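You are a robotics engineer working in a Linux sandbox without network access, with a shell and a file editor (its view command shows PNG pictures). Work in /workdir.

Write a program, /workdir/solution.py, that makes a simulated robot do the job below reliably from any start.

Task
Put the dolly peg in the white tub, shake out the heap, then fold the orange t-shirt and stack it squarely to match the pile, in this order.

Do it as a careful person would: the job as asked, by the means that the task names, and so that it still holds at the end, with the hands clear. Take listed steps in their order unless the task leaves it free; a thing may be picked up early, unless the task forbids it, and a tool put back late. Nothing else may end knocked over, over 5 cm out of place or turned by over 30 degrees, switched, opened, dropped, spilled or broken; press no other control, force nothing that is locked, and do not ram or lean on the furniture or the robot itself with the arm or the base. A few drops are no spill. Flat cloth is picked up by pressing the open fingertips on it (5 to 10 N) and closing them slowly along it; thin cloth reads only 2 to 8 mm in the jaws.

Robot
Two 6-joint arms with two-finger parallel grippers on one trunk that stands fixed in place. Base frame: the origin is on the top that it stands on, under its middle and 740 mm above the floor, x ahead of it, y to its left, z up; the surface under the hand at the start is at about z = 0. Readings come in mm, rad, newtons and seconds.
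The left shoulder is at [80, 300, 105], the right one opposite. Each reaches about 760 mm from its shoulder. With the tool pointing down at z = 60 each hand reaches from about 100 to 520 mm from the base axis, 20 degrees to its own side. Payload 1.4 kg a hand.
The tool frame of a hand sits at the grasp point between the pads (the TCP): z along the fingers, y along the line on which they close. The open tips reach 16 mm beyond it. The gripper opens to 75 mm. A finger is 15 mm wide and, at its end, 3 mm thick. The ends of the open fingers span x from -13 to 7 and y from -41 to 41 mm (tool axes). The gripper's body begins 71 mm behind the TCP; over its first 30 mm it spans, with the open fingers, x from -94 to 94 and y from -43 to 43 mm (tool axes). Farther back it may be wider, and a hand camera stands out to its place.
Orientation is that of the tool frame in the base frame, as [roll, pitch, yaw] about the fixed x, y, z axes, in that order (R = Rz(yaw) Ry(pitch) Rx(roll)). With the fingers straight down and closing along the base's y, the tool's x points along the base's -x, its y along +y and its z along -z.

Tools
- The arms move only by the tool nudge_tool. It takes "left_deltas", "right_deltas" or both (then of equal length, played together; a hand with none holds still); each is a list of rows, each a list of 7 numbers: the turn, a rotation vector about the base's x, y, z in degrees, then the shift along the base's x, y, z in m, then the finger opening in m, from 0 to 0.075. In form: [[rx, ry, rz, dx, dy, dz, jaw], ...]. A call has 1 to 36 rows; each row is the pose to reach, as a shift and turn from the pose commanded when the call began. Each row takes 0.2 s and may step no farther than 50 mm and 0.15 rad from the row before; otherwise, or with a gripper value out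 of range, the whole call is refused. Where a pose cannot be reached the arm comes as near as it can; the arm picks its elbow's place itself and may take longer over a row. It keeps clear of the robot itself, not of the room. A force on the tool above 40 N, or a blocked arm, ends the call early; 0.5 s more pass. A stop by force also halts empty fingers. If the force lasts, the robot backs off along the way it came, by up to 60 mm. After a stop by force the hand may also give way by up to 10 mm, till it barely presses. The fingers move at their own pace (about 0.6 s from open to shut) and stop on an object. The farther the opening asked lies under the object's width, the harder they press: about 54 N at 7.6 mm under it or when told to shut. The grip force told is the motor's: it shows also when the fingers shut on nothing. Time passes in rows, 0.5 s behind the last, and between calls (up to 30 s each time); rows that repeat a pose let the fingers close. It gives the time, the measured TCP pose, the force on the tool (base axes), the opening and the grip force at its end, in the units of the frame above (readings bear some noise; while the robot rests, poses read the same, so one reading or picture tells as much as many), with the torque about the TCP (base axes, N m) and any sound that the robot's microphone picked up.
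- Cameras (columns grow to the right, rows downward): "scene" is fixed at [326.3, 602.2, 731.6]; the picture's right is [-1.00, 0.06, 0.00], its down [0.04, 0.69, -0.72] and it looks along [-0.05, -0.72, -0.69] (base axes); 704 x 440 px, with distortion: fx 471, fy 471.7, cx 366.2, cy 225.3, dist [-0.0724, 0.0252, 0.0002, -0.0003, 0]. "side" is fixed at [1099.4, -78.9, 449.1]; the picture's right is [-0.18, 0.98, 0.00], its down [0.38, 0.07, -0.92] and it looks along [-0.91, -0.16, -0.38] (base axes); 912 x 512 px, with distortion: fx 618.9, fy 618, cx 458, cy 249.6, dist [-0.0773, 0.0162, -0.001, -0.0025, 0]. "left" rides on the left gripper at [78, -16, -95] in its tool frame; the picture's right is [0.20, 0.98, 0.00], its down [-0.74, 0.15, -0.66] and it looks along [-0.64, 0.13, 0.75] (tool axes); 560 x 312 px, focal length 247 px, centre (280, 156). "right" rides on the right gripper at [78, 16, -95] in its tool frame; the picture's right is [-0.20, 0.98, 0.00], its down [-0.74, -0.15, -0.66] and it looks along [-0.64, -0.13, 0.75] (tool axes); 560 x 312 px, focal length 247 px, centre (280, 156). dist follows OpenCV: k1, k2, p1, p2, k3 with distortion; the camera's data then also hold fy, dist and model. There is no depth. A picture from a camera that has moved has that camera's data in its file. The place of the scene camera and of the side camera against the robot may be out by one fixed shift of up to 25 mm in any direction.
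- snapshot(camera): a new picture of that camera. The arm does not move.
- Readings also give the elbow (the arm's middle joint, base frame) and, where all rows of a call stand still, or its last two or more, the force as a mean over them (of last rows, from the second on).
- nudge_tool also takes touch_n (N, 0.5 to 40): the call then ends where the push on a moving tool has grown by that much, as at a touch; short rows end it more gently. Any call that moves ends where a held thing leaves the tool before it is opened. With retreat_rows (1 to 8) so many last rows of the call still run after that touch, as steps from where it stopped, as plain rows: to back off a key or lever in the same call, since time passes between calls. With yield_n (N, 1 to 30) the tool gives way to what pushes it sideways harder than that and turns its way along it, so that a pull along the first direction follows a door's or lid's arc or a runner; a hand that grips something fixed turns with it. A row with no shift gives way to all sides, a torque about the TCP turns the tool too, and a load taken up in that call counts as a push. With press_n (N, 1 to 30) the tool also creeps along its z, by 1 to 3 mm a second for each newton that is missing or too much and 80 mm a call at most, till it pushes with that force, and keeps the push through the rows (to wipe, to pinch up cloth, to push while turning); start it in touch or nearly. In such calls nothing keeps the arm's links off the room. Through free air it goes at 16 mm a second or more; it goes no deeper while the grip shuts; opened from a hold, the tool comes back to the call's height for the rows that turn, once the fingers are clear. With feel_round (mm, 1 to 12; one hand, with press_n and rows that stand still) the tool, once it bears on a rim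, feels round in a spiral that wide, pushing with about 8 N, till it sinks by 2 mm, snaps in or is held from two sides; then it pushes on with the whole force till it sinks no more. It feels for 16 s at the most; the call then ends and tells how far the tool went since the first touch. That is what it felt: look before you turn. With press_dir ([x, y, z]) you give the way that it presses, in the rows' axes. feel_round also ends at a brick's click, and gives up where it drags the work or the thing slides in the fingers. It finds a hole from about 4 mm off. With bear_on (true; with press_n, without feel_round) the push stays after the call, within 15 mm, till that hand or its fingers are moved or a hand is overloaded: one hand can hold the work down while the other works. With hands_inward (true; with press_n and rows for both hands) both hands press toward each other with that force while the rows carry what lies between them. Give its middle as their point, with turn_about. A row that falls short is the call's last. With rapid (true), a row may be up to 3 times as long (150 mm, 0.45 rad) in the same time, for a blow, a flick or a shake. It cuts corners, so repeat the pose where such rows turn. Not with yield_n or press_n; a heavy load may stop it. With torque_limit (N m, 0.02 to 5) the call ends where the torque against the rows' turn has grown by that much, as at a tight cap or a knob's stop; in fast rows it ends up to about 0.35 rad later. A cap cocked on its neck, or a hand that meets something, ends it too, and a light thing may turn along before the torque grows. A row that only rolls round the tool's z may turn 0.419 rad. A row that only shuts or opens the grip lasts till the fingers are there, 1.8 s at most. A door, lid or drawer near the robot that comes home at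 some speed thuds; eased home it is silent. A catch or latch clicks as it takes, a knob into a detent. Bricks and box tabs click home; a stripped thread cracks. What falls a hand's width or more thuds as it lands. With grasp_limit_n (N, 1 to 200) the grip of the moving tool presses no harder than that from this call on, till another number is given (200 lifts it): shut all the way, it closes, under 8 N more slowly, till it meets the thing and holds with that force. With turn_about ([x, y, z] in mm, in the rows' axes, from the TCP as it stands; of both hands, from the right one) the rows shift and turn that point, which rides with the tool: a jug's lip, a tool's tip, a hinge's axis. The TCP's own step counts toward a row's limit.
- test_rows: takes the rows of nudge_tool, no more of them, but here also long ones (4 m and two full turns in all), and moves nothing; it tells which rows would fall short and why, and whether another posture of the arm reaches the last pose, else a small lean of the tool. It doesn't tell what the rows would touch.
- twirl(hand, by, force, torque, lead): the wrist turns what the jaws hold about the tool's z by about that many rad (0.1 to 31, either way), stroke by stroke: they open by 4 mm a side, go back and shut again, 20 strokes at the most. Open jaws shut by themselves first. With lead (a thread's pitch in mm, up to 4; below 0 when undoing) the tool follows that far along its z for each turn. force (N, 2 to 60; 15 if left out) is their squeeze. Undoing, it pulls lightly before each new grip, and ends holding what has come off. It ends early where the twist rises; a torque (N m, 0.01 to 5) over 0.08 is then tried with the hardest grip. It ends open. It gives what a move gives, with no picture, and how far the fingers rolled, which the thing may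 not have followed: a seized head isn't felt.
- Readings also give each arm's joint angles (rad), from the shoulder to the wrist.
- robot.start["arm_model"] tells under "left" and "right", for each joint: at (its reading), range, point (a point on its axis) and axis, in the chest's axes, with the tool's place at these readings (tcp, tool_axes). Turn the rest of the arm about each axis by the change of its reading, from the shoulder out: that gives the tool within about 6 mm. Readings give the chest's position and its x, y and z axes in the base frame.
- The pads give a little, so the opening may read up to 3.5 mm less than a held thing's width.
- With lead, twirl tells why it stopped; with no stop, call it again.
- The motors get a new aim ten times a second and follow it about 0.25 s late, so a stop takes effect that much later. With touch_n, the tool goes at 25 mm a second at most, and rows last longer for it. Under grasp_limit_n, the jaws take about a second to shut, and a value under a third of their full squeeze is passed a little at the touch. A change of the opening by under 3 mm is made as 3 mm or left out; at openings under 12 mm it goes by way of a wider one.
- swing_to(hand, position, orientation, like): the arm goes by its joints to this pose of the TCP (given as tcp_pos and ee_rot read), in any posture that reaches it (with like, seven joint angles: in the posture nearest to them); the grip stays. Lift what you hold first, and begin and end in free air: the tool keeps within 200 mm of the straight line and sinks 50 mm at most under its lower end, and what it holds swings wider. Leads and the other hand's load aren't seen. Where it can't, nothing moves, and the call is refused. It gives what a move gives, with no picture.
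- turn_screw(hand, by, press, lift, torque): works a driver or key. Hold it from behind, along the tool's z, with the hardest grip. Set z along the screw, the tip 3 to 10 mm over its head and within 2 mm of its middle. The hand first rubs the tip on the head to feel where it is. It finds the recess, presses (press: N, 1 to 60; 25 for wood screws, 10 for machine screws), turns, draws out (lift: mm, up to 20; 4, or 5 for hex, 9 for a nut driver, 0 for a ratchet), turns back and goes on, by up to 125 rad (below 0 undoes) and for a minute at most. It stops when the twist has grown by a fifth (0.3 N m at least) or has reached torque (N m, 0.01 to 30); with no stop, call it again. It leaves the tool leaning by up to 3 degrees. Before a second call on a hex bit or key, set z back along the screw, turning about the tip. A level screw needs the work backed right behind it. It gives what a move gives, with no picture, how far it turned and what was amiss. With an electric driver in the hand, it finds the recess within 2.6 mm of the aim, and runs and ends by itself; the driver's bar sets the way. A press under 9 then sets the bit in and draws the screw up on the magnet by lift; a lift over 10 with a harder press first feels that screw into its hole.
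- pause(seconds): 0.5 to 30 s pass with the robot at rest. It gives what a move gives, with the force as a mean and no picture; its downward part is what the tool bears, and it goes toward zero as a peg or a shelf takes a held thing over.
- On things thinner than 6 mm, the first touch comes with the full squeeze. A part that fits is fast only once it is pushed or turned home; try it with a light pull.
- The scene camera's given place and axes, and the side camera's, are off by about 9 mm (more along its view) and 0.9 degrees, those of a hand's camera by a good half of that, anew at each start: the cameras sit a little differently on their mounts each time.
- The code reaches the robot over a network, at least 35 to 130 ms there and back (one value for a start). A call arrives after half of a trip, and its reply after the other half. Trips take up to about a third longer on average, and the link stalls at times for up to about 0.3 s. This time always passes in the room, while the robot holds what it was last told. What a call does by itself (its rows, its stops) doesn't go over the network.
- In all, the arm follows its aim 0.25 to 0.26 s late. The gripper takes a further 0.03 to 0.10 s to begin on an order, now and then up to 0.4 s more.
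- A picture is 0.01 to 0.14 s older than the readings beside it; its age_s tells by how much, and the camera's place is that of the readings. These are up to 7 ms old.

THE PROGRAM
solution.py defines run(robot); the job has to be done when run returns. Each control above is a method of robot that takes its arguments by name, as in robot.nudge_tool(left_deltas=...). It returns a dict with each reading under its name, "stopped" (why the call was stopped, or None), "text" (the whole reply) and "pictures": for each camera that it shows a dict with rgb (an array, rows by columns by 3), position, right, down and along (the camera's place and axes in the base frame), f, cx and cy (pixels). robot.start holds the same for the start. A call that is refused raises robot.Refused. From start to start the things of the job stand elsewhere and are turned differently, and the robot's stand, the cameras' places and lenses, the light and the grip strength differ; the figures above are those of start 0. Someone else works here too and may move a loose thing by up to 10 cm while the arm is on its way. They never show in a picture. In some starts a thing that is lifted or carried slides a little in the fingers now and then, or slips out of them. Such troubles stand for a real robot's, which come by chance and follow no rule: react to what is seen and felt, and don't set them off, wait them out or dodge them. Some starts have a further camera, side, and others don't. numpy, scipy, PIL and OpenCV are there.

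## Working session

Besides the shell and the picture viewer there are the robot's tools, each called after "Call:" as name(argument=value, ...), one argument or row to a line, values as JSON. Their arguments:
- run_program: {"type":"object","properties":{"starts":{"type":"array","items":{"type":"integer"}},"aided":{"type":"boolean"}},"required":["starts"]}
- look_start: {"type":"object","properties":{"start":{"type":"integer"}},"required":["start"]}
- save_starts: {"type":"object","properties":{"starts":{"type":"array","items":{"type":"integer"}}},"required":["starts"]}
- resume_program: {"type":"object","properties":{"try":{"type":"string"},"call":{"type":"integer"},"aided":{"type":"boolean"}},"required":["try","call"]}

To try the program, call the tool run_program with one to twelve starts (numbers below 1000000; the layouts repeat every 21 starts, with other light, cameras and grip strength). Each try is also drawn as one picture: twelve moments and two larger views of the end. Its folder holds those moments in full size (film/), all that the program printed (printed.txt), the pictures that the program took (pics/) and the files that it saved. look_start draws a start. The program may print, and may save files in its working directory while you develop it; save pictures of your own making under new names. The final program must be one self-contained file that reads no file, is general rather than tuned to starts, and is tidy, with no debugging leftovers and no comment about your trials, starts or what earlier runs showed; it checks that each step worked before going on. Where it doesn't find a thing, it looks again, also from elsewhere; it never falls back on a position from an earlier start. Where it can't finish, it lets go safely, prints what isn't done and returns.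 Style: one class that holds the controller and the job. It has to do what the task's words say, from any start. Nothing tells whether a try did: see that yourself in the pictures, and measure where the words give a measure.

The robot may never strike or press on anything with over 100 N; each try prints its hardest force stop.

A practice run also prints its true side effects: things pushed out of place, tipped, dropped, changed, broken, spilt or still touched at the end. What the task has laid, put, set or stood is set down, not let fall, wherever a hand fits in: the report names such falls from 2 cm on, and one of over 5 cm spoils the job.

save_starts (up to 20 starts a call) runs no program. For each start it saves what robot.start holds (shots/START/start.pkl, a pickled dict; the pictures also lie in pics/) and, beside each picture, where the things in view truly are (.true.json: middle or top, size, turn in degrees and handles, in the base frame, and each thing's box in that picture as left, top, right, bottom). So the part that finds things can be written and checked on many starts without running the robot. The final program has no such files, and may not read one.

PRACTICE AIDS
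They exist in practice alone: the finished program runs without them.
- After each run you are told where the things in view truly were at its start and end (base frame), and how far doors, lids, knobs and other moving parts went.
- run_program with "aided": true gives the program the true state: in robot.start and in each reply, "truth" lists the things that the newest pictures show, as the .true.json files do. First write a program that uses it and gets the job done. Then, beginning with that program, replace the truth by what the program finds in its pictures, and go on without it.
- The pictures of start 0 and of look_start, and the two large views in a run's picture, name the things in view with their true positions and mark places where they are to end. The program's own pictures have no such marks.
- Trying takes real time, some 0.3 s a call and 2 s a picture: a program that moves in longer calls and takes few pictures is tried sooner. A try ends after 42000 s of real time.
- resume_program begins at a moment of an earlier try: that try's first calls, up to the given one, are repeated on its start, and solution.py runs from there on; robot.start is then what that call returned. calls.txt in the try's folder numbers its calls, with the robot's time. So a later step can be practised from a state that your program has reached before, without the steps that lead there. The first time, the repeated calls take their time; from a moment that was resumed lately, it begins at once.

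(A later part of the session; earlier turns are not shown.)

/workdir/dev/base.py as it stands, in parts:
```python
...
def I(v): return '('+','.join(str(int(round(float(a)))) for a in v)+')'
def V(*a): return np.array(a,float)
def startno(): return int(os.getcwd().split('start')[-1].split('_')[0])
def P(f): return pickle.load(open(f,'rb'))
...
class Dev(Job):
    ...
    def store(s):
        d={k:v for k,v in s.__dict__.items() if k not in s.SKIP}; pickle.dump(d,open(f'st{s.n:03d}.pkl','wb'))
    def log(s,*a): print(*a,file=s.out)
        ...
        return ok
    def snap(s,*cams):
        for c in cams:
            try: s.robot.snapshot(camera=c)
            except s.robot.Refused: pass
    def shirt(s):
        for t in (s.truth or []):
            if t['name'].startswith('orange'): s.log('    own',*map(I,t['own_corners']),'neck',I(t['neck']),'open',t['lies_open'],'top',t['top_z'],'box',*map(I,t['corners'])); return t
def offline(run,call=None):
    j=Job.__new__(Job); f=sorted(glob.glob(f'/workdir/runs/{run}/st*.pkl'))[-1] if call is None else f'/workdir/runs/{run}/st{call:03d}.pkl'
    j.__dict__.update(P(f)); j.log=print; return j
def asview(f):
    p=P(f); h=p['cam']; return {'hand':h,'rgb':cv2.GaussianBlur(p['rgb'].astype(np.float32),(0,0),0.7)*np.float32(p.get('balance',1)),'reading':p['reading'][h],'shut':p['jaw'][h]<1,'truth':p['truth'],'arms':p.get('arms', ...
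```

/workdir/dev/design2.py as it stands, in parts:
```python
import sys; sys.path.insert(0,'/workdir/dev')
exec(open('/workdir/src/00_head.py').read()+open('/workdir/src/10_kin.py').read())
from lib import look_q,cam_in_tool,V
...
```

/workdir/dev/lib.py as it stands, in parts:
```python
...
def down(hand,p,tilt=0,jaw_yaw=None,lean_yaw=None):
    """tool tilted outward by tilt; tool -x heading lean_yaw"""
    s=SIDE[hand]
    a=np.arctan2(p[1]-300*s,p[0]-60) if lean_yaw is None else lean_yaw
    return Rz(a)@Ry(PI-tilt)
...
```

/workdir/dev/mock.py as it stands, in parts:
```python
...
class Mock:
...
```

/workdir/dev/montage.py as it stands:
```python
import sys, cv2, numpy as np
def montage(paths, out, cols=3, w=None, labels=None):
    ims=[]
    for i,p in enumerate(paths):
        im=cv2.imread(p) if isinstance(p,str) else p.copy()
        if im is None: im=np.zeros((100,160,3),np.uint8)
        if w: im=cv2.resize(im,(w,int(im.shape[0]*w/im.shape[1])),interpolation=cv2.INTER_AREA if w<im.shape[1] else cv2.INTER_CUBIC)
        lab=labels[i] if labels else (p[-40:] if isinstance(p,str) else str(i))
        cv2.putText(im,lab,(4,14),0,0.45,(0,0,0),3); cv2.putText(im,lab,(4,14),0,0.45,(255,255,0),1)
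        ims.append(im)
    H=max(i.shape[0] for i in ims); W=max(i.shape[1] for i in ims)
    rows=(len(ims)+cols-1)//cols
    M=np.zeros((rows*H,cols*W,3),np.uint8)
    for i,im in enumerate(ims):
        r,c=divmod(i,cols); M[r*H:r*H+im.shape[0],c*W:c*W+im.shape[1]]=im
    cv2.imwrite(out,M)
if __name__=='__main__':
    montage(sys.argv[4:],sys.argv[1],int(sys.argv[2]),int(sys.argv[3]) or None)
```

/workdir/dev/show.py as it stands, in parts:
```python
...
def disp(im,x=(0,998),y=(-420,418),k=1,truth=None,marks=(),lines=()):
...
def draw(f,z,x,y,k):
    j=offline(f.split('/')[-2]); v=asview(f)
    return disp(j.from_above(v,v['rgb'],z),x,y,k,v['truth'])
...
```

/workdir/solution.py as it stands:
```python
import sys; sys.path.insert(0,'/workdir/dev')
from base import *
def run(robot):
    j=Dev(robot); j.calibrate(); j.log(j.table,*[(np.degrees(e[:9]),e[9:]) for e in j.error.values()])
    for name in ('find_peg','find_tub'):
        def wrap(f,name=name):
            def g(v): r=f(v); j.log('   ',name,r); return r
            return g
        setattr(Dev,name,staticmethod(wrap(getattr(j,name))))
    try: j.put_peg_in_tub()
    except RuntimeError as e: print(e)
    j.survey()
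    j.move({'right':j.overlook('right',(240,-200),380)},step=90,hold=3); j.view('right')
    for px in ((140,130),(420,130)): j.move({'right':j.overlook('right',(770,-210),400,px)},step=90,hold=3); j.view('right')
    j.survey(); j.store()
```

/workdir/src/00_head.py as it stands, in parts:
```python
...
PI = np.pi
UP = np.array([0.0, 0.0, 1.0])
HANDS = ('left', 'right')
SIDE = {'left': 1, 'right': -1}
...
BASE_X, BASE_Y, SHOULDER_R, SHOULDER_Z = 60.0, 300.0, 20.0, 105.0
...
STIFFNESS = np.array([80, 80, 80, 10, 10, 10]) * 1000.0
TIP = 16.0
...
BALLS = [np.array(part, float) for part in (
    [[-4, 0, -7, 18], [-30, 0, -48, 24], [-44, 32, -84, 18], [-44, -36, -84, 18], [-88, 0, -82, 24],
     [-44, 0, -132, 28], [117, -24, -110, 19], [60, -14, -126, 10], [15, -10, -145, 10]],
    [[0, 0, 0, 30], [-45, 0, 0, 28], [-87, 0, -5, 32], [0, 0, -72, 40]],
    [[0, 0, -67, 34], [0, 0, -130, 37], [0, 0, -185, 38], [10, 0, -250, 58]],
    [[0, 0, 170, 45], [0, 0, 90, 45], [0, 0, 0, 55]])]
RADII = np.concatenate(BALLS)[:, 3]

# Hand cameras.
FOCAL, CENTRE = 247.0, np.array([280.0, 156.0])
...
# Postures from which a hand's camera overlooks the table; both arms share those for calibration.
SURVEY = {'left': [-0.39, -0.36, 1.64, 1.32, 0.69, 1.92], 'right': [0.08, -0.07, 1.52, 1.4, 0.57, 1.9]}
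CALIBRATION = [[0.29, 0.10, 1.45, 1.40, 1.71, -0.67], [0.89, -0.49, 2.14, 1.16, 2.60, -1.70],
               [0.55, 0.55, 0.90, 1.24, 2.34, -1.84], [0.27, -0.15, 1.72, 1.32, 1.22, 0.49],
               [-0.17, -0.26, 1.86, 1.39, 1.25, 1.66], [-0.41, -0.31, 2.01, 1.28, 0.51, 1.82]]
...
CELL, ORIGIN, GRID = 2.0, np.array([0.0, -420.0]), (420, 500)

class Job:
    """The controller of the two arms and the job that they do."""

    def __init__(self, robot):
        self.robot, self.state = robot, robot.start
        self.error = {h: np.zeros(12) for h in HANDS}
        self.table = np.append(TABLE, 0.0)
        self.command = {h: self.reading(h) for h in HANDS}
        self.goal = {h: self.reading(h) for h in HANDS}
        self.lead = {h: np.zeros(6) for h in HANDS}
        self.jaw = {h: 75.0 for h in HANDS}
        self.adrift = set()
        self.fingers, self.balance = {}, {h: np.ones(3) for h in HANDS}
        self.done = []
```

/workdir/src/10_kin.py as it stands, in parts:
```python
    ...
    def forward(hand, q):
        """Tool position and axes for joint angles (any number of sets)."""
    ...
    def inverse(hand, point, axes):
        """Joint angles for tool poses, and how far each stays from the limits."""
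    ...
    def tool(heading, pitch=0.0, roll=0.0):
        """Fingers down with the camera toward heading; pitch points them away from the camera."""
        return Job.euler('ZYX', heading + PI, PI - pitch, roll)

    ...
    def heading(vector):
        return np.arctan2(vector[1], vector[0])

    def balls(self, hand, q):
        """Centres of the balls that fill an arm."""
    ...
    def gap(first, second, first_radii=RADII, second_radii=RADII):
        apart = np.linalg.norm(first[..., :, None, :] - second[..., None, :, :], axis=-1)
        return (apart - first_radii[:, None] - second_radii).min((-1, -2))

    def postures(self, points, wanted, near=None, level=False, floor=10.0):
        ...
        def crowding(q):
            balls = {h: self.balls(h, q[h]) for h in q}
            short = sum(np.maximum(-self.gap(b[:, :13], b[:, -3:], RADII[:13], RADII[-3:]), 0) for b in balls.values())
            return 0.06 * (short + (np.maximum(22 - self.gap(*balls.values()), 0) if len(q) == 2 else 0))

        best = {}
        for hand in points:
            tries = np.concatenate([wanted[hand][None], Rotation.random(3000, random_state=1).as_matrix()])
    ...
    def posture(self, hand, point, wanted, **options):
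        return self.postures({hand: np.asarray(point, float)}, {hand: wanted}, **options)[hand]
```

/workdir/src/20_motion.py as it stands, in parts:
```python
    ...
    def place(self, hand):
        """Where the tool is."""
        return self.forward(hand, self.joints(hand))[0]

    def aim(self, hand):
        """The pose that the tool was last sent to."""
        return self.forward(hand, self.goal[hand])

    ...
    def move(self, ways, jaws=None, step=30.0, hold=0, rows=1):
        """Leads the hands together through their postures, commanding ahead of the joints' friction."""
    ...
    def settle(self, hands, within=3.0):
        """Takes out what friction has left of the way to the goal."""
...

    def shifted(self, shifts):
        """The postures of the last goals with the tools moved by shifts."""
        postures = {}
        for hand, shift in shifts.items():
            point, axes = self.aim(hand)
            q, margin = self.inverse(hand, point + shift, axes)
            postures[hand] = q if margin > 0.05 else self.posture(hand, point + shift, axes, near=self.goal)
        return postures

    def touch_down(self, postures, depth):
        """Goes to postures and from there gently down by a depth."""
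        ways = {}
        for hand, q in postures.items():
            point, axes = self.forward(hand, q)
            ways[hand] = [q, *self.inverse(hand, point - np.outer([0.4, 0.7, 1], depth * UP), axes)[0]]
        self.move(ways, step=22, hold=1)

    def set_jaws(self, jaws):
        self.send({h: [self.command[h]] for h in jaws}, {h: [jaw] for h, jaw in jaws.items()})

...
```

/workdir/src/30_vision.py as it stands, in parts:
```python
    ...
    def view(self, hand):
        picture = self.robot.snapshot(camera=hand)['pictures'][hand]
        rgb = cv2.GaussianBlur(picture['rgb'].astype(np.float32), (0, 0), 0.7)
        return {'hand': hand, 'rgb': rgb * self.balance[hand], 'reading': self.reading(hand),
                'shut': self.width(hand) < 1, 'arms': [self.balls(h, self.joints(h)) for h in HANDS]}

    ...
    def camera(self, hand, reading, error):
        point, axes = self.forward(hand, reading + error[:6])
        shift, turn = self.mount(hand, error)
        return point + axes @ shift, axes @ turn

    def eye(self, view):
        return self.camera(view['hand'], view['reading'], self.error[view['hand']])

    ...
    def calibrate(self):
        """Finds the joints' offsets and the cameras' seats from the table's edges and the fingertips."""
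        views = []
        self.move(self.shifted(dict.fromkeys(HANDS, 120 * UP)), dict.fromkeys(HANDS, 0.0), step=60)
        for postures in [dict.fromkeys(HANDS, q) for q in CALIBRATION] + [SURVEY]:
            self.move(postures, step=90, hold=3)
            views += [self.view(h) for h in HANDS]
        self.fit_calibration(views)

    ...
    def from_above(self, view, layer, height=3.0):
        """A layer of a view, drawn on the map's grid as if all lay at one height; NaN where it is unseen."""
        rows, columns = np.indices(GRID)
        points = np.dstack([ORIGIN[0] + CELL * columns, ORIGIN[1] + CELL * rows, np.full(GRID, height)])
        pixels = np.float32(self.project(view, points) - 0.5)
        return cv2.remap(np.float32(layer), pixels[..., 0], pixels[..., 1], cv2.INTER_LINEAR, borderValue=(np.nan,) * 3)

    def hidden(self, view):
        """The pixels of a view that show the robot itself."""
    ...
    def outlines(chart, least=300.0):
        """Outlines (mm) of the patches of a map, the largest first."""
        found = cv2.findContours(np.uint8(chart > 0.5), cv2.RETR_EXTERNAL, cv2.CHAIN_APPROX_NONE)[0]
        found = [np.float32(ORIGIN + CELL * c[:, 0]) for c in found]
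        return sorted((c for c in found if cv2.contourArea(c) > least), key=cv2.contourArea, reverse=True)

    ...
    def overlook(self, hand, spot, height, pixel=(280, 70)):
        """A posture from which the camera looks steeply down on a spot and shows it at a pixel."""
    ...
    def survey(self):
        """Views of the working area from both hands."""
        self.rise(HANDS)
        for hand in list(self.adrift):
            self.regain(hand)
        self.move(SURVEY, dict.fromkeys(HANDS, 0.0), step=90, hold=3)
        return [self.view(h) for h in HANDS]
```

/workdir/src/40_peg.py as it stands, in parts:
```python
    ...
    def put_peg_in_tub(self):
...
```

```bash
cd /workdir; cat > dev/cov.py <<'E'
import sys; sys.path.insert(0,'/workdir/dev')
from show import *
j=offline('013_start3'); 
def fake(h,q,qs): return {'hand':h,'rgb':np.zeros((312,560,3),np.float32),'reading':q-j.error[h][:6],'shut':True,'arms':[j.balls(k,qs[k]) for k in HANDS]}
sets=[{'left':j.overlook('left',(330,200),420,a),'right':j.overlook('right',(280,-190),420,b)} for a,b in (((150,110),(410,110)),((410,110),(150,110)))]
sets.append({'left':j.overlook('left',(480,220),420,(280,70)),'right':j.overlook('right',(470,-100),420,(280,70))})
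ims=[]
for qs in sets:
    print({h:q.round(2).tolist() for h,q in qs.items()}, j.gap(*[j.balls(h,qs[h]) for h in HANDS]).round(),[I(j.camera(h,qs[h],j.error[h]*0)[0]) for h in HANDS],[I(j.forward(h,qs[h])[0]) for h in HANDS])
    m=[np.nan_to_num(j.from_above(v,np.where(j.hidden(v),np.nan,1.0))) for v in (fake(h,qs[h],qs) for h in HANDS)]
    ims.append(disp(np.dstack([m[0],m[1],0*m[0]])*200,(0,900),(-420,418),0.9))
ims.append(draw('/workdir/runs/013_start3/p071_right.pkl',0,(0,900),(-420,418),0.9))
montage(ims,'/workdir/view/a.png',4)
# pole
v=asview('/workdir/runs/013_start3/p071_right.pkl'); im=np.uint8(np.clip(v['rgb'],0,255))[...,::-1].copy()
s=P('/workdir/shots/3/start.pkl')['pictures']['scene']; im=s['rgb'][...,::-1].copy()
for z in (0,50,100,200,400):
    pts=np.array([[40*np.cos(a),40*np.sin(a),z] for a in np.linspace(0,6.3,30)])-s['position']; d=pts@s['along']
    cv2.polylines(im,[np.int32(np.c_[s['cx']+s['f']*(pts@s['right'])/d,s['cy']+s['f']*(pts@s['down'])/d])],True,(0,255,0),1)
a=cv2.imread('/workdir/view/a.png'); im=im[:,350:]; H=max(a.shape[0],im.shape[0]); pad=lambda x:np.pad(x,((0,H-x.shape[0]),(0,0),(0,0)))
cv2.imwrite('/workdir/view/a.png',np.hstack([pad(a),pad(im)]))
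E
python3 dev/cov.py
```

```text
{'left': [-0.17, -0.58, 2.19, 1.38, 0.79, 1.91], 'right': [-0.06, -0.68, 2.3, 1.38, 0.82, 1.91]} 325.0 ['(264,205,335)', '(231,-181,314)'] ['(243,183,215)', '(207,-164,194)']
{'left': [-0.16, -0.04, 1.35, 1.37, 1.04, 1.36], 'right': [-0.13, -0.2, 1.51, 1.38, 1.03, 1.35]} 295.0 ['(334,200,420)', '(285,-186,417)'] ['(385,230,312)', '(337,-212,308)']
{'left': [-0.18, 0.03, 1.37, 1.38, 1.17, 1.91], 'right': [0.12, 0.14, 1.25, 1.38, 1.16, 1.91]} 275.0 ['(421,235,399)', '(417,-128,398)'] ['(419,261,278)', '(421,-152,276)']
```

View /workdir/view/a.png

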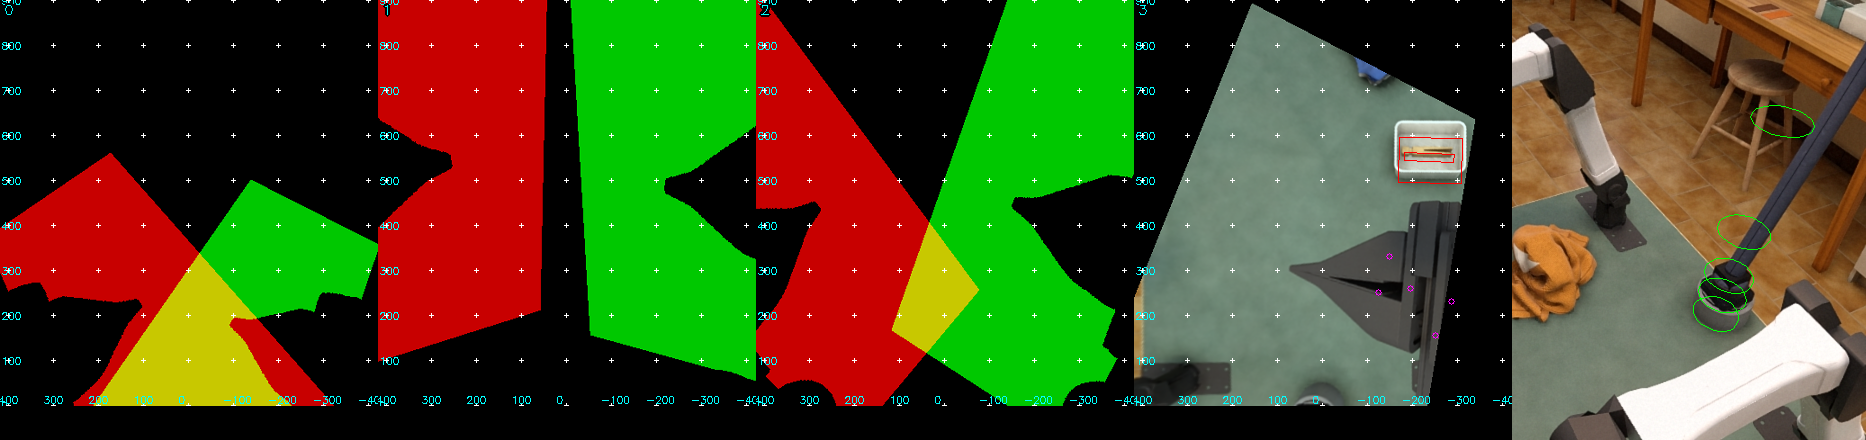

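```bash
cd /workdir; cut -c1-260 runs/007_start2/log.txt | grep -v snap | head -14; grep -v snap runs/008_start2/log.txt | cut -c1-260 | head -30; sed -n 4,40p runs/008_start2/solution.py
```

```text
[19] stretch t=45.4 real=9  |l (328,226,449) e(-2,-4,-1) F(0,-4,4) w=4.2 |r (330,-225,448) e(0,5,-2) F(0,4,4) w=2.8
    own (332,177,174) (326,-110,169) (336,-227,447) (344,217,399) neck (332,-1,332) open 0.13 top 461.0 box (335,-234,448) (356,233,420) (342,232,430) (327,-237,451)
[21] stretch t=46.4 real=22  |l (332,238,448) e(2,-12,-2) F(-1,-6,4) w=4.2 |r (334,-236,444) e(4,14,-6) F(-1,5,4) w=2.8
    own (334,175,178) (324,-105,176) (340,-237,444) (346,226,397) neck (340,-3,340) open 0.14 top 456.0 box (339,-245,444) (360,241,417) (345,242,428) (332,-247,447)
[23] shake t=48.4 real=45  |l (334,235,450) e(4,-15,0) F(0,0,-4) w=4.2 |r (333,-234,449) e(3,16,-1) F(0,1,-4) w=2.8
    own (326,177,179) (314,-113,178) (340,-236,447) (347,231,399) neck (335,-3,341) open 0.15 top 459.0 box (339,-244,447) (366,239,420) (348,240,429) (332,-246,450)
[25] lay t=53.8 real=109  |l (194,281,28) e(4,-4,3) F(2,0,1) w=3.9 |r (195,-178,29) e(5,7,4) F(2,1,1) w=2.8
    own (431,242,2) (446,-62,7) (199,-180,12) (225,274,1) neck (286,47,6) open 0.59 top 41.0 box (197,-191,16) (446,-62,7) (431,242,2) (193,283,3)
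[27] open t=55.0 real=122  |l (193,282,29) e(3,-3,-1) F(1,1,-1) w=44.5 |r (192,-184,29) e(3,1,-1) F(1,0,-1) w=45.4
[28] up t=56.2 real=129  |l (195,302,106) e(5,-3,-4) F(0,-2,-2) w=44.5 |r (195,-202,104) e(5,4,-6) F(0,1,-3) w=45.4
[29] look t=60.0 real=132  |l (335,239,340) e(-4,-2,-8) F(-1,-2,-4) w=0.0 |r (335,-142,352) e(-1,1,-4) F(-3,2,-4) w=0.0
    own (429,242,2) (446,-62,7) (204,-168,1) (235,270,1) neck (289,44,6) open 0.63 top 33.0 box (193,-162,9) (446,-62,7) (429,242,2) (177,270,15)
   fit left (417,226,16) dhead,pitch,roll [0. 0. 0.] m 0.54
   fit right (431,-48,16) dhead,pitch,roll [0. 0. 0.] m 0.28
[33] over t=63.7 real=3  |l (405,226,76) e(-12,0,0) F(-4,1,-2) w=45.1 |r (426,-46,79) e(-4,2,3) F(-6,-4,-3) w=45.1
[34] down t=65.1 real=7  |l (415,226,19) e(-2,0,11) F(0,-1,6) w=44.8 |r (424,-51,19) e(-7,-3,11) F(0,1,5) w=45.1
[35] pinch t=66.6 real=19  |l (417,226,18) e(-2,1,17) F(1,-1,10) w=2.8 |r (431,-48,18) e(-7,-4,19) F(-4,-3,5) w=3.6
[38] lift t=72.0 real=59  |l (231,-59,443) e(-2,5,-7) F(0,0,-2) w=2.5 |r (480,-159,443) e(-7,-3,-7) F(-2,-1,-3) w=3.4
    own (241,-58,408) (489,-158,449) (516,-153,112) (185,-110,101) neck (401,-133,42) open 0.16 top 452.0 box (517,-219,118) (523,-162,123) (238,-50,419) (177,-110,109)
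[41] shake t=73.9 real=74  |l (235,-63,452) e(2,1,2) F(-1,3,-6) w=2.5 |r (485,-158,458) e(-2,-2,8) F(-3,-1,-6) w=3.4
    own (245,-61,415) (494,-157,463) (522,-170,125) (211,-100,98) neck (415,-142,53) open 0.15 top 465.0 box (518,-234,134) (522,-162,214) (242,-53,425) (203,-103,110)
[43] lay t=78.8 real=107  |l (225,284,35) e(0,-6,5) F(3,-1,1) w=2.5 |r (497,283,40) e(2,-7,10) F(0,-1,2) w=3.4
     > left hand out of reach, approached as far as the arm can: row 20 (row 20: the arm would meet the robot's body; short by 6.0 mm and 0.0 rad)
    own (214,288,20) (510,291,36) (523,14,1) (179,-42,7) neck (409,-85,2) open 0.87 top 40.0 box (570,-25,21) (519,296,29) (210,287,8) (170,-36,4)
[45] open t=80.0 real=116  |l (226,284,35) e(1,0,-2) F(1,-1,0) w=39.5 |r (499,286,45) e(2,4,2) F(-6,-8,1) w=40.3
[46] up t=81.0 real=121  |l (233,284,100) e(8,-1,-8) F(0,-1,-1) w=39.5 |r (500,286,77) e(2,3,-36) F(6,8,0) w=40.3
[47] look t=85.5 real=126  |l (338,271,339) e(-1,0,-7) F(0,-2,-4) w=0.0 |r (338,-164,346) e(2,8,-9) F(1,0,1) w=0.0
    own (205,305,2) (517,337,6) (524,16,1) (179,-42,7) neck (410,-85,2) open 0.91 top 25.0 box (170,-36,4) (571,-24,21) (517,337,6) (204,305,12)
    b=Bot(robot,('007_start2',32))
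    pinch(b,{'left':((417,226),np.radians(93)),'right':((431,-48),np.radians(-87))})
    b.snap('left','right')
    carry(b,'lift',[((400,90,100),93,135),((330,60,280),93,135),((350,0,440),100,135),((360,-110,450),160,135)])
    b.snap('side','scene'); b.shirt()
    paths={h:[(b.cmd[h][0]+d,b.cmd[h][1],0) for d in ([0,0,0],[0,40,-40],[0,0,0],[0,40,-40],[0,0,0],[0,0,0])] for h in HANDS}
    b.play(paths,'shake',rapid=True)
    b.snap('side'); b.shirt()
    carry(b,'lay',[((360,-90,380),170,135),((360,20,260),180,135),((360,150,130),180,135),((360,250,50),180,135),((360,290,30),180,135)])
    b.snap('side'); b.shirt()
    release(b,HANDS)
    survey(b,'side')
```

```bash
cd /workdir; python3 - <<'E'
import re
def sub(f,a,b):
    s=open(f).read(); assert a in s,(f,a); open(f,'w').write(s.replace(a,b))
sub('src/00_head.py','''RADII = np.concatenate(BALLS)[:, 3]
''','''RADII = np.concatenate(BALLS)[:, 3]
MAST = np.array([[-5.0, 0, 35, 60], [-20, 0, 130, 45]])
''')
sub('src/00_head.py','''SURVEY = {'left': [-0.39, -0.36, 1.64, 1.32, 0.69, 1.92], 'right': [0.08, -0.07, 1.52, 1.4, 0.57, 1.9]}
''','''SURVEY = [{'left': [-0.39, -0.36, 1.64, 1.32, 0.69, 1.92], 'right': [0.08, -0.07, 1.52, 1.4, 0.57, 1.9]},
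          {'left': [-0.16, -0.04, 1.35, 1.37, 1.04, 1.36], 'right': [-0.13, -0.2, 1.51, 1.38, 1.03, 1.35]}]
PARK = [0.2, -0.45, 1.85, 1.35, 1.57, 0.0]
''')
sub('src/30_vision.py',"for q in CALIBRATION] + [SURVEY]:","for q in CALIBRATION] + SURVEY[:1]:")
sub('src/30_vision.py','''        self.move(SURVEY, dict.fromkeys(HANDS, 0.0), step=90, hold=3)
        return [self.view(h) for h in HANDS]''','''        views = []
        for postures in SURVEY:
            self.move(postures, dict.fromkeys(HANDS, 0.0), step=90, hold=3)
            views += [self.view(h) for h in HANDS]
        return views''')
sub('src/10_kin.py','''            short = sum(np.maximum(-self.gap(b[:, :13], b[:, -3:], RADII[:13], RADII[-3:]), 0) for b in balls.values())
            return 0.06 * (short + (np.maximum(22 - self.gap(*balls.values()), 0) if len(q) == 2 else 0))
''','''            short = sum(np.maximum(-self.gap(b[:, :13], b[:, -3:], RADII[:13], RADII[-3:]), 0)
                        + np.maximum(-self.gap(b[:, :13], MAST[:, :3], RADII[:13], MAST[:, 3]), 0) for b in balls.values())
            both = [balls[h] if h in q else self.balls(h, self.goal[h]) for h in HANDS]
            return 0.06 * (short + np.maximum(22 - self.gap(*both), 0))
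''')
sub('src/20_motion.py','''    def shifted(self, shifts):
        """The postures of the last goals with the tools moved by shifts."""
        postures = {}
        for hand, shift in shifts.items():
            point, axes = self.aim(hand)
            q, margin = self.inverse(hand, point + shift, axes)
            postures[hand] = q if margin > 0.05 else self.posture(hand, point + shift, axes, near=self.goal)
        return postures
''','''    def shifted(self, shifts, postures=None):
        """Postures (the last goals, unless others are given) with the tools moved by shifts."""
        postures, points, axes, moved = postures or self.goal, {}, {}, {}
        for hand, shift in shifts.items():
            point, axes[hand] = self.forward(hand, postures[hand])
            points[hand] = point + shift
            moved[hand], margin = self.inverse(hand, points[hand], axes[hand])
            if margin < 0.05:
                del moved[hand]
        return moved if len(moved) == len(shifts) else self.postures(points, axes, near=postures)
''')
E
cat > src/50_cloth.py <<'E'

    # ---- Handling cloth ----

    def cloth(self, views):
        """The outline of the orange shirt."""
        found = self.outlines(self.chart(views, ['orange'], 5.0), 4000)
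        if not found:
            raise RuntimeError('the shirt was not found')
        return found[0]

    def spot(self, hand, tip, out, offset, closing, pitch=0.0):
        """A grasp at an offset from a tip of the outline; out leads off the cloth, closing is the fingers' line."""
        natural = self.heading(tip - [BASE_X, SIDE[hand] * BASE_Y]) + 0.45 * SIDE[hand]
        camera = self.heading(closing) + PI / 2
        camera += PI * (np.cos(camera - natural) < 0)
        return {'tip': np.array(tip, float), 'out': out / np.linalg.norm(out), 'offset': offset, 'axes': self.tool(camera, pitch)}

    def grasps(self, spots):
        return self.postures({h: np.append(s['tip'] + s['offset'], TIP) for h, s in spots.items()},
                             {h: s['axes'] for h, s in spots.items()}, level=True)

    def refind(self, hand, spot):
        """Finds the tip of a spot anew from close by."""
        chart = self.chart([self.view(hand)], ['orange'], 5.0)
        rim = (chart > 0.5) & (cv2.dilate(np.uint8(chart <= 0.5), np.ones((3, 3))) > 0)
        points = ORIGIN + CELL * np.argwhere(rim)[:, ::-1] - spot['tip']
        points = points[np.linalg.norm(points, axis=1) < 40]
        if len(points) >= 10:
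            score = points @ spot['out'] - (points @ spot['out'][::-1].dot(np.diag([-1, 1]))) ** 2 / 80
            shift = points[score > score.max() - 1.5].mean(0)
            if np.linalg.norm(shift) < 35:
                spot['tip'] = spot['tip'] + shift
                return
        raise Mishap('the cloth is not where it was seen')

    def give(self, hand):
        """How far a command must lie under the table for each newton of push."""
        slope = (self.forward(hand, self.goal[hand] + 1e-3 * np.eye(6))[0][:, 2] - self.aim(hand)[0][2]) / 1e-3
        return 0.65 * (slope ** 2 / STIFFNESS).sum()

    def press(self, hands, force):
        """Makes hands that touch the table push on it with a force."""
        self.move(self.shifted({h: (self.place(h)[2] - self.aim(h)[0][2] - force * self.give(h)) * UP for h in hands}))

    def pinch(self, spots, opening=45.0):
        """Presses open fingertips on the cloth, closes them along it and lifts it a little."""
        def raised(height):
            return self.shifted(dict.fromkeys(spots, height * UP), grasps)

        grasps = self.grasps(spots)
        high, low = raised(130), raised(55)
        self.move({h: [high[h], low[h]] for h in spots}, dict.fromkeys(spots, 75.0), step=70, hold=2)
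        for hand, spot in spots.items():
            self.refind(hand, spot)
        grasps = self.grasps(spots)
        self.move(raised(35), dict.fromkeys(spots, opening), rows=2, hold=1)
        self.settle(spots)
        self.touch_down(raised(14), 22.0)
        self.press(spots, 7.0)
        self.move({h: self.goal[h] for h in spots}, dict.fromkeys(spots, 0.0), rows=5, hold=2)
        self.carry(raised(25))

    def carry(self, ways, step=45.0, hold=0):
        """Moves hands that hold cloth."""
        whole = self.move(ways, step=step, hold=hold)
        if not whole or min(self.width(h) for h in ways) < 0.4:
            raise Mishap('the cloth is not in the fingers')

    def course(self, waypoints, axes=None):
        """Postures through waypoints (each a point for every hand), with the tools turned as little as may be."""
        near, ways = self.goal, {h: [] for h in waypoints[0]}
        for points in waypoints:
            near = self.postures({h: np.asarray(p, float) for h, p in points.items()},
                                 axes or {h: self.aim(h)[1] for h in ways}, near=near)
            for hand in ways:
                ways[hand].append(near[hand])
        return ways

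    def release(self, away):
        """Lets go of cloth that lies on the table and leaves by the given shifts."""
        self.set_jaws(dict.fromkeys(away, 40.0))
        self.move(self.shifted({h: np.append(shift, 45.0) for h, shift in away.items()}))

    @staticmethod
    def pair(x, y, z, span):
        return {h: np.array([x, y + SIDE[h] * span / 2, z]) for h in HANDS}

    def stretch(self):
        """Draws the hands apart until the cloth between them is taut; gives their distance."""
        for _ in range(12):
            span = self.place('left')[1] - self.place('right')[1]
            if self.aim('left')[0][1] - self.aim('right')[0][1] > span + 15:
                break
            self.carry(self.shifted({h: np.array([0, 11.0 * SIDE[h], 0]) for h in HANDS}))
        return span

    def shake(self):
        high = {h: self.goal[h] for h in HANDS}
        low = self.shifted(dict.fromkeys(HANDS, np.array([-30.0, 0, -70])))
        self.carry({h: [low[h], low[h], high[h], high[h]] * 2 for h in HANDS}, step=140)
E
cat > src/60_unfold.py <<'E'

    # ---- Shaking out and spreading ----

    def shake_out(self, outline):
        """Takes the cloth by its two farthest tips, shakes it and lays it down."""
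        hull = cv2.convexHull(outline)[:, 0].astype(float)
        apart = np.linalg.norm(hull[:, None] - hull, axis=-1)
        tips = sorted(hull[list(np.unravel_index(apart.argmax(), apart.shape))], key=lambda p: -p[1] - 0.3 * p[0])
        out = (tips[0] - tips[1]) / apart.max()
        spots = {h: self.spot(h, tip, SIDE[h] * out, -20 * SIDE[h] * out, out[::-1] * [-1, 1]) for h, tip in zip(HANDS, tips)}
        if apart.max() > 350:
            self.pinch(spots)
        else:
            self.move({'right': PARK}, step=90)
            self.pinch({'left': spots['left']})
            toward = np.array([380.0, 200.0]) - tips[1]
            self.carry(self.course([{'left': np.append(tips[1] + 370 * toward / np.linalg.norm(toward), 60)}]))
            self.pinch({'right': spots['right']})
        span = np.linalg.norm(self.place('left') - self.place('right'))
        outward = {h: self.tool(SIDE[h] * PI / 2, 0.3) for h in HANDS}
        self.carry(self.course([{h: self.place(h) + 110 * UP for h in HANDS}, self.pair(330, 60, 440, span)], outward), step=70)
        span = self.stretch()
        self.shake()
        self.carry(self.course([self.pair(x, 60, z, span) for x, z in ((540, 350), (520, 280), (390, 150), (250, 45), (200, 28))], outward))
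        self.release({h: np.array([0, 20.0 * SIDE[h]]) for h in HANDS})

    def find_hem(self, outline):
        """The corners (left, right; seen with the neck ahead) of the hem where it lies flat, or None."""
        points = outline.astype(float)
        corners = [int(np.linalg.norm(points - c, axis=1).argmin()) for c in cv2.approxPolyDP(outline, 5, True)[:, 0]]
        best, least = None, 1.0
        for first in corners:
            ring = np.roll(points, -first, 0) - points[first]
            for last in (np.array(corners) - first) % len(points):
                width = np.linalg.norm(ring[last])
                if not (240 < width < 350 and 45 < last < len(ring) - 90):
                    continue
                along = ring[last] / width
                inward = np.array([along[1], -along[0]])
                sides = np.array([ring[-45], ring[last + 45] - ring[last]])
                sides /= np.linalg.norm(sides, axis=1)[:, None]
                fault = (abs(ring[:last] @ inward).max() / 28) ** 2 + ((1 - sides @ inward) / 0.3).sum()
                if fault < least:
                    best, least = (points[first] + ring[last], points[first]), fault
        return best

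    def spread(self, hem):
        """Takes the shirt by the corners of its hem, shakes it and lays it down with the neck far."""
        along = (hem[0] - hem[1]) / np.linalg.norm(hem[0] - hem[1])
        inward = np.array([along[1], -along[0]])
        spots = {}
        for hand, tip in zip(HANDS, sorted(hem, key=lambda p: -p[1])):
            side = along * np.sign((2 * tip - hem[0] - hem[1]) @ along)
            spots[hand] = self.spot(hand, tip, side - inward, 16 * inward - 26 * side, along)
        self.pinch(spots)
        span = np.linalg.norm(self.place('left') - self.place('right')) - 30
        outward = {h: self.tool(SIDE[h] * PI / 2, 0.3) for h in HANDS}
        self.carry(self.course([self.pair(380, 80, 200, span), self.pair(330, 80, 470, span)], outward), step=70)
        span = self.stretch()
        self.shake()
        self.carry(self.course([self.pair(x, 80, z, span) for x, z in self.LAY], outward))
        self.release({h: np.array([0, 20.0 * SIDE[h]]) for h in HANDS})
E
python3 - <<'E'
s=open('/workdir/src/00_head.py').read()
s=s.replace('''class Job:
''','''class Mishap(RuntimeError):
    """A step with the cloth went wrong in a way that a new look and a new try may mend."""


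class Job:
''')
open('/workdir/src/00_head.py','w').write(s)
s=open('/workdir/dev/base.py').read()
s=s.replace('''    def snap(s,*cams):''','''    def refind(s,h,spot):
        t=spot['tip'].copy()
        try: Job.refind(s,h,spot)
        finally: s.log('    refind',h,I(t),I(spot['tip']-t))
    def watch(s,*names):
        for name in names:
            def g(*a,name=name,f=getattr(s,name),**k):
                try: return f(*a,**k)
                finally: s.log('    after',name); s.snap('scene'); s.shirt()
            setattr(s,name,g); s.SKIP=s.SKIP+(name,)
    def snap(s,*cams):''').replace("d={k:v for k,v in s.__dict__.items() if k not in s.SKIP}","d={k:v for k,v in s.__dict__.items() if k not in s.SKIP and k!='SKIP'}")
open('/workdir/dev/base.py','w').write(s)
E
cat > dev/sv.py <<'E'
"""sv.py run:call ... : fused survey (4 views ending at or before call) with outline"""
import sys; sys.path.insert(0,'/workdir/dev')
from show import *
def views(run,call=999,n=4):
    fs=[f for f in sorted(glob.glob(f'/workdir/runs/{run}/p*.pkl')) if int(f.split('/')[-1][1:4])<=call and f.endswith(('left.pkl','right.pkl'))]
    return [asview(f) for f in fs[-n:]]
def fused(j,vs,z=5):
    r,c=np.indices(GRID); x,y=ORIGIN[0]+CELL*c,ORIGIN[1]+CELL*r; tot=np.zeros(GRID+(3,)); W=np.zeros(GRID)
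    for v in vs:
        e=j.eye(v)[0]; im=j.from_above(v,np.where(j.hidden(v)[...,None],np.nan,v['rgb']),z); w=np.isfinite(im[...,0])/((x-e[0])**2+(y-e[1])**2+e[2]**2)**6*1e30
        tot+=np.nan_to_num(im)*w[...,None]; W+=w
    return tot/np.maximum(W,1e-30)[...,None]
if __name__=='__main__':
    ims=[]; k=float(os.environ.get('S',1)); X=eval(os.environ.get('X','(60,720)')); Y=eval(os.environ.get('Y','(-340,400)'))
    for a in sys.argv[1:]:
        run,call,n=(a.split(':')+['',''])[:3]; j=offline(run); vs=views(run,int(call or 999),int(n or 4))
        try: o=j.cloth(vs); hem=j.find_hem(o) or []
        except RuntimeError: o=np.zeros((1,2)); hem=[]
        ims.append(disp(fused(j,vs),X,Y,k,vs[-1]['truth'],hem,[o] if os.environ.get('O') else []))
    montage(ims,'/workdir/view/a.png',min(len(ims),max(1,1650//ims[0].shape[1])),None,sys.argv[1:])
E
python3 - <<'E'
import sys; sys.path.insert(0,'/workdir/dev')
from base import *
j=offline('013_start3'); j.state=None
print(I(j.forward('right',PARK)[0]))
# orientation check of find_hem on a drawn shirt
m=np.zeros(GRID,np.float32); poly=np.array([[190,-75],[190,235],[420,235],[400,290],[480,320],[560,230],[600,130],[600,30],[560,-70],[480,-160],[400,-130],[420,-75]])
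cv2.fillPoly(m,[np.int32((poly-ORIGIN)/CELL)],1); o=j.outlines(m)[0]; print(j.find_hem(o))
t=time.time(); s={h:j.spot(h,V(490,60+SIDE[h]*150),V(1,SIDE[h]),V(-16,-26*SIDE[h]),V(0,1)) for h in HANDS}; g=j.grasps(s); print(g,time.time()-t)
E
```

```text
(244,-263,205)
(array([190., 234.]), array([190., -76.]))
{'left': array([ 0.41,  0.56,  1.57,  0.97,  1.68, -1.93]), 'right': array([ 0.62,  0.78,  1.19,  1.16,  1.6 , -1.93])} 0.14352631568908691
```

```bash
cd /workdir; sed -i 's/\[BASE_X, SIDE\[hand\] \* BASE_Y\]) + 0.45 \* SIDE\[hand\]/[BASE_X, SIDE[hand] * BASE_Y]) + PI - 0.45 * SIDE[hand]/' src/50_cloth.py
cat > solution.py <<'E'
import sys; sys.path.insert(0,'/workdir/dev')
from base import *
def run(robot):
    j=Dev(robot); k=startno(); j.calibrate()
    j.LAY=((600,430),(590,380),(450,240),(310,110),(220,40),(180,28))
    j.watch('pinch','shake')
    try:
        j.put_peg_in_tub()
        j.shake_out(j.cloth(j.survey()))
        hem=j.find_hem(j.cloth(j.survey())); j.shirt(); j.log('hem',hem)
        if hem is not None:
            j.spread(hem)
            j.survey(); j.shirt()
    except RuntimeError as e: print(e); j.snap('scene','side')
    j.store()
E
cat > /tmp/t.py <<'E'
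import sys; sys.path.insert(0,'/workdir/dev')
from mock import *
os.makedirs('/tmp/mock_start3',exist_ok=True); os.chdir('/tmp/mock_start3')
m=Mock(3,('013_start3',71)); j=Dev(m,('013_start3',71)); j.refind=lambda h,s:None; j.SKIP+=('refind',)
j.LAY=((600,430),(590,380),(450,240),(310,110),(220,40),(180,28))
j.stretch=lambda:470 if j.n<95 else 250; j.SKIP+=('stretch',)
j.shake_out(np.float32([[137,-251],[210,-301],[354,-133],[306,-102]])); j.n=100
j.spread((V(490,215),V(490,-95)))
print(open('log.txt').read())
E
python3 /tmp/t.py | cut -c1-150 | sed 's/e([^)]*) F([^)]*)//g'
```

```text
[72] shake_out<<module> t=2/0  |r (247,-264,204)  w=4
[73] pinch<shake_out t=7/0  |l (334,-139,68)  w=75.0
[74] pinch<shake_out t=8/1  |l (335,-140,49)  w=45.0
[75] settle<pinch t=9/1  |l (338,-146,53)  w=45.0
[76] touch_down<pinch t=10/1  |l (337,-146,12)  w=45.0
[77] press<pinch t=11/1  |l (337,-145,-5)  w=45.0
[78] pinch<shake_out t=13/1  |l (337,-145,-5)  w=4
[79] carry<pinch t=14/1  |l (336,-141,52)  w=4
[80] carry<shake_out t=16/1  |l (313,73,59)  w=4
[81] pinch<shake_out t=17/1  |r (156,-242,65)  w=75.0
[82] pinch<shake_out t=18/1  |r (156,-243,45)  w=45.0
[83] settle<pinch t=19/1  |r (153,-240,57)  w=45.0
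[84] touch_down<pinch t=20/1  |r (153,-241,3)  w=45.0
[85] press<pinch t=21/1  |r (153,-241,-6)  w=45.0
[86] pinch<shake_out t=23/1  |r (153,-241,-6)  w=4
[87] carry<pinch t=24/1  |r (154,-240,47)  w=4
[88] carry<shake_out t=26/1  |l (320,237,445)  w=4 |r (330,-115,436)  w=4
[89] carry<shake t=29/1  |l (330,235,437)  w=4 |r (330,-115,436)  w=4
[90] carry<shake_out t=33/2  |l (201,295,26)  w=4 |r (202,-175,26)  w=4
[91] set_jaws<release t=34/2  |l (201,295,26)  w=40.0 |r (202,-175,26)  w=40.0
[92] release<shake_out t=35/2  |l (199,318,79)  w=40.0 |r (199,-194,80)  w=40.0
[101] pinch<spread t=37/2  |l (502,190,60)  w=75.0 |r (504,-72,68)  w=75.0
[102] pinch<spread t=38/3  |l (505,188,49)  w=45.0 |r (507,-69,42)  w=45.0
[103] settle<pinch t=39/3  |r (504,-69,62)  w=45.0
[104] touch_down<pinch t=41/3  |l (508,188,3)  w=45.0 |r (509,-67,11)  w=45.0
[105] press<pinch t=41/3  |l (506,188,-23)  w=45.0 |r (509,-67,-3)  w=45.0
[106] pinch<spread t=43/3  |l (506,188,-23)  w=4 |r (509,-67,-3)  w=4
[107] carry<pinch t=44/3  |l (503,189,46)  w=4 |r (503,-70,40)  w=4
[108] carry<spread t=47/3  |l (321,200,474)  w=4 |r (323,-34,486)  w=4
[109] carry<shake t=49/3  |l (330,193,466)  w=4 |r (330,-34,465)  w=4
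[110] carry<spread t=54/4  |l (182,205,26)  w=4 |r (181,-44,28)  w=4
[111] set_jaws<release t=55/4  |l (182,205,26)  w=40.0 |r (181,-44,28)  w=40.0
[112] release<spread t=56/4  |l (178,224,79)  w=40.0 |r (181,-66,81)  w=40.0
low left (506,183,-25) -5
low left (506,183,-25) -5
low left (506,183,-25) -5
low left (506,183,-25) -5
low left (506,183,-25) -5
low left (506,183,-25) -5
low left (506,183,-25) -5
low left (506,183,-25) -5
```

```bash
cd /workdir; sed -i 's/np.array(\[380.0, 200.0\])/np.array([480.0, 140.0])/' src/60_unfold.py
```

```text
(no output)
```

Call:
run_program(
  starts=[0,1,2,3,4,17],
  aided=true,
)

```text
start 0: the program ran to its end; ended at 81 s after 80 calls; force stops 0; side effects: star tee is still touched; picture: runs/014_start0/film.png
truly, at the start (base frame, mm): dolly peg middle [442.0, -236.0, 9.0], turned -20.0 degrees; dolly tub top [552.0, -265.0, 4.0], turned -1.0 degrees; orange t-shirt middle [254.0, -203.0, 32.0], its own corners (two of the hem, then the upper outer ends) [[250.0, -124.0, 1.0], [259.0, -196.0, 1.0], [156.0, -252.0, 1.0], [331.0, -148.0, 1.0]], the middle of its top edge [232.0, -287.0, 5.0], 21% lying open; white tub middle [552.0, -265.0, 23.0], turned -1.0 degrees; folded blue t-shirt middle [807.0, -180.0, 31.0], turned -5.0 degrees; folded white t-shirt middle [819.0, -182.0, 10.0], turned -7.0 degrees
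truly, at the end (base frame, mm): dolly peg middle [558.0, -265.0, 13.0], turned 179.0 degrees; orange t-shirt middle [317.0, -94.0, 27.0], its own corners (two of the hem, then the upper outer ends) [[237.0, -106.0, 1.0], [300.0, -126.0, 1.0], [290.0, -237.0, 1.0], [383.0, 24.0, 42.0]], the middle of its top edge [354.0, -169.0, 7.0], 25% lying open; white tub middle [552.0, -265.0, 23.0], turned -1.0 degrees
the cloth is not where it was seen

start 1: the program ran to its end; ended at 73 s after 75 calls; force stops 0; side effects: none; picture: runs/014_start1/film.png
truly, at the start (base frame, mm): dolly peg middle [451.0, -272.0, 9.0], turned 3.0 degrees; dolly tub top [538.0, -276.0, 4.0], turned 2.0 degrees; orange t-shirt middle [236.0, -197.0, 32.0], its own corners (two of the hem, then the upper outer ends) [[240.0, -276.0, 1.0], [231.0, -204.0, 1.0], [334.0, -148.0, 1.0], [159.0, -252.0, 1.0]], the middle of its top edge [258.0, -113.0, 5.0], 21% lying open; white tub middle [538.0, -276.0, 23.0], turned 2.0 degrees; brass thumb nut middle [500.0, 336.0, -185.0], turned -180.0 degrees; brass thumb nut middle [554.0, 336.0, -185.0], turned -180.0 degrees; fretwork board middle [527.0, 228.0, -190.0], turned 180.0 degrees; brass thumb nut middle [608.0, 336.0, -185.0], turned -180.0 degrees; folded blue t-shirt middle [761.0, -186.0, 31.0], turned 28.0 degrees; folded white t-shirt middle [773.0, -184.0, 10.0], turned 25.0 degrees
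truly, at the end (base frame, mm): dolly peg middle [542.0, -273.0, 13.0], turned 0.0 degrees; dolly tub top [538.0, -276.0, 4.0], turned 2.0 degrees; orange t-shirt middle [236.0, -197.0, 32.0], its own corners (two of the hem, then the upper outer ends) [[240.0, -276.0, 1.0], [231.0, -204.0, 1.0], [334.0, -148.0, 1.0], [159.0, -252.0, 1.0]], the middle of its top edge [258.0, -113.0, 5.0], 21% lying open; white tub middle [538.0, -276.0, 23.0], turned 2.0 degrees; folded blue t-shirt middle [761.0, -186.0, 31.0], turned 28.0 degrees; folded white t-shirt middle [773.0, -184.0, 10.0], turned 25.0 degrees
the cloth is not in the fingers

start 2: the program ran to its end; ended at 100 s after 97 calls; force stops 0; side effects: star tee is still touched; picture: runs/014_start2/film.png
truly, at the start (base frame, mm): dolly peg middle [447.0, -257.0, 9.0], turned -1.0 degrees; dolly tub top [536.0, -271.0, 4.0], turned 1.0 degrees; orange t-shirt middle [254.0, -203.0, 32.0], its own corners (two of the hem, then the upper outer ends) [[250.0, -124.0, 1.0], [259.0, -196.0, 1.0], [156.0, -252.0, 1.0], [331.0, -148.0, 1.0]], the middle of its top edge [232.0, -287.0, 5.0], 21% lying open; white tub middle [536.0, -271.0, 23.0], turned 1.0 degrees; folded blue t-shirt middle [763.0, -242.0, 31.0], turned 20.0 degrees; folded white t-shirt middle [769.0, -239.0, 10.0], turned 17.0 degrees
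truly, at the end (base frame, mm): dolly peg middle [537.0, -268.0, 13.0], turned 0.0 degrees; dolly tub top [536.0, -271.0, 4.0], turned 1.0 degrees; orange t-shirt middle [314.0, -111.0, 26.0], its own corners (two of the hem, then the upper outer ends) [[240.0, -107.0, 2.0], [298.0, -140.0, 1.0], [283.0, -250.0, 1.0], [384.0, 24.0, 34.0]], the middle of its top edge [365.0, -189.0, 8.0], 24% lying open; white tub middle [536.0, -271.0, 23.0], turned 1.0 degrees
the cloth is not where it was seen

start 3: the program ran to its end; ended at 96 s after 94 calls; force stops 0; side effects: none; picture: runs/014_start3/film.png
truly, at the start (base frame, mm): dolly peg middle [444.0, -224.0, 9.0], turned 10.0 degrees; dolly tub top [545.0, -240.0, 4.0], turned -1.0 degrees; orange t-shirt middle [254.0, -203.0, 32.0], its own corners (two of the hem, then the upper outer ends) [[250.0, -124.0, 1.0], [259.0, -196.0, 1.0], [156.0, -252.0, 1.0], [331.0, -148.0, 1.0]], the middle of its top edge [232.0, -287.0, 5.0], 21% lying open; white tub middle [545.0, -240.0, 23.0], turned -1.0 degrees; folded blue t-shirt middle [812.0, -163.0, 31.0], turned 30.0 degrees
truly, at the end (base frame, mm): dolly peg middle [547.0, -240.0, 13.0], turned -1.0 degrees; dolly tub top [546.0, -240.0, 4.0], turned -1.0 degrees; orange t-shirt middle [254.0, -203.0, 32.0], its own corners (two of the hem, then the upper outer ends) [[250.0, -124.0, 1.0], [259.0, -196.0, 1.0], [156.0, -252.0, 1.0], [331.0, -148.0, 1.0]], the middle of its top edge [232.0, -287.0, 5.0], 21% lying open; white tub middle [546.0, -240.0, 23.0], turned -1.0 degrees
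the cloth is not in the fingers

start 4: the program ran to its end; ended at 93 s after 93 calls; force stops 0; side effects: star tee is still touched; picture: runs/014_start4/film.png
truly, at the start (base frame, mm): dolly peg middle [447.0, -279.0, 9.0], turned 13.0 degrees; dolly tub top [542.0, -308.0, 4.0], turned 4.0 degrees; orange t-shirt middle [236.0, -197.0, 32.0], its own corners (two of the hem, then the upper outer ends) [[240.0, -276.0, 1.0], [231.0, -204.0, 1.0], [334.0, -148.0, 1.0], [159.0, -252.0, 1.0]], the middle of its top edge [258.0, -113.0, 5.0], 21% lying open; white tub middle [542.0, -308.0, 23.0], turned 4.0 degrees; folded blue t-shirt middle [777.0, -206.0, 31.0], turned 20.0 degrees; folded white t-shirt middle [783.0, -204.0, 10.0], turned 18.0 degrees; slab glass board middle [97.0, 228.0, -196.0], turned 180.0 degrees
truly, at the end (base frame, mm): dolly peg middle [545.0, -309.0, 13.0], turned 2.0 degrees; dolly tub top [542.0, -308.0, 4.0], turned 4.0 degrees; orange t-shirt middle [234.0, -194.0, 29.0], its own corners (two of the hem, then the upper outer ends) [[240.0, -276.0, 1.0], [231.0, -204.0, 1.0], [334.0, -148.0, 1.0], [159.0, -252.0, 1.0]], the middle of its top edge [258.0, -113.0, 5.0], 21% lying open; white tub middle [542.0, -308.0, 23.0], turned 4.0 degrees; folded blue t-shirt middle [777.0, -206.0, 31.0], turned 20.0 degrees
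the cloth is not in the fingers

start 17: the program ran to its end; ended at 74 s after 74 calls; force stops 0; side effects: star tee is still touched; picture: runs/014_start17/film.png
truly, at the start (base frame, mm): dolly peg middle [458.0, -271.0, 9.0], turned 7.0 degrees; dolly tub top [545.0, -275.0, 4.0], turned 1.0 degrees; orange t-shirt middle [236.0, -197.0, 32.0], its own corners (two of the hem, then the upper outer ends) [[240.0, -276.0, 1.0], [231.0, -204.0, 1.0], [334.0, -148.0, 1.0], [159.0, -252.0, 1.0]], the middle of its top edge [258.0, -113.0, 5.0], 21% lying open; white tub middle [545.0, -275.0, 23.0], turned 1.0 degrees; brass thumb nut middle [446.0, 336.0, -185.0], turned -180.0 degrees; brass thumb nut middle [500.0, 336.0, -185.0], turned -180.0 degrees; round pocket frame middle [312.0, 218.0, -180.0], turned -180.0 degrees; brass thumb nut middle [554.0, 336.0, -185.0], turned -180.0 degrees; fretwork board middle [527.0, 228.0, -190.0], turned 180.0 degrees; folded blue t-shirt middle [748.0, -221.0, 31.0], turned 20.0 degrees; green glass wedge middle [167.0, 312.0, -183.0], turned 96.0 degrees; folded white t-shirt middle [753.0, -218.0, 10.0], turned 17.0 degrees; red glass wedge middle [97.0, 312.0, -183.0], turned -76.0 degrees; slab glass board middle [97.0, 228.0, -196.0], turned 180.0 degrees
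truly, at the end (base frame, mm): dolly peg middle [553.0, -275.0, 13.0], turned 0.0 degrees; dolly tub top [545.0, -275.0, 4.0], turned 1.0 degrees; orange t-shirt middle [237.0, -197.0, 25.0], its own corners (two of the hem, then the upper outer ends) [[241.0, -276.0, 1.0], [232.0, -204.0, 1.0], [327.0, -145.0, 1.0], [159.0, -252.0, 1.0]], the middle of its top edge [261.0, -112.0, 5.0], 20% lying open; white tub middle [545.0, -275.0, 23.0], turned 1.0 degrees; folded blue t-shirt middle [748.0, -221.0, 31.0], turned 20.0 degrees; round pocket frame middle [312.0, 218.0, -180.0], turned -180.0 degrees; folded white t-shirt middle [753.0, -218.0, 10.0], turned 17.0 degrees
the cloth is not in the fingers
```

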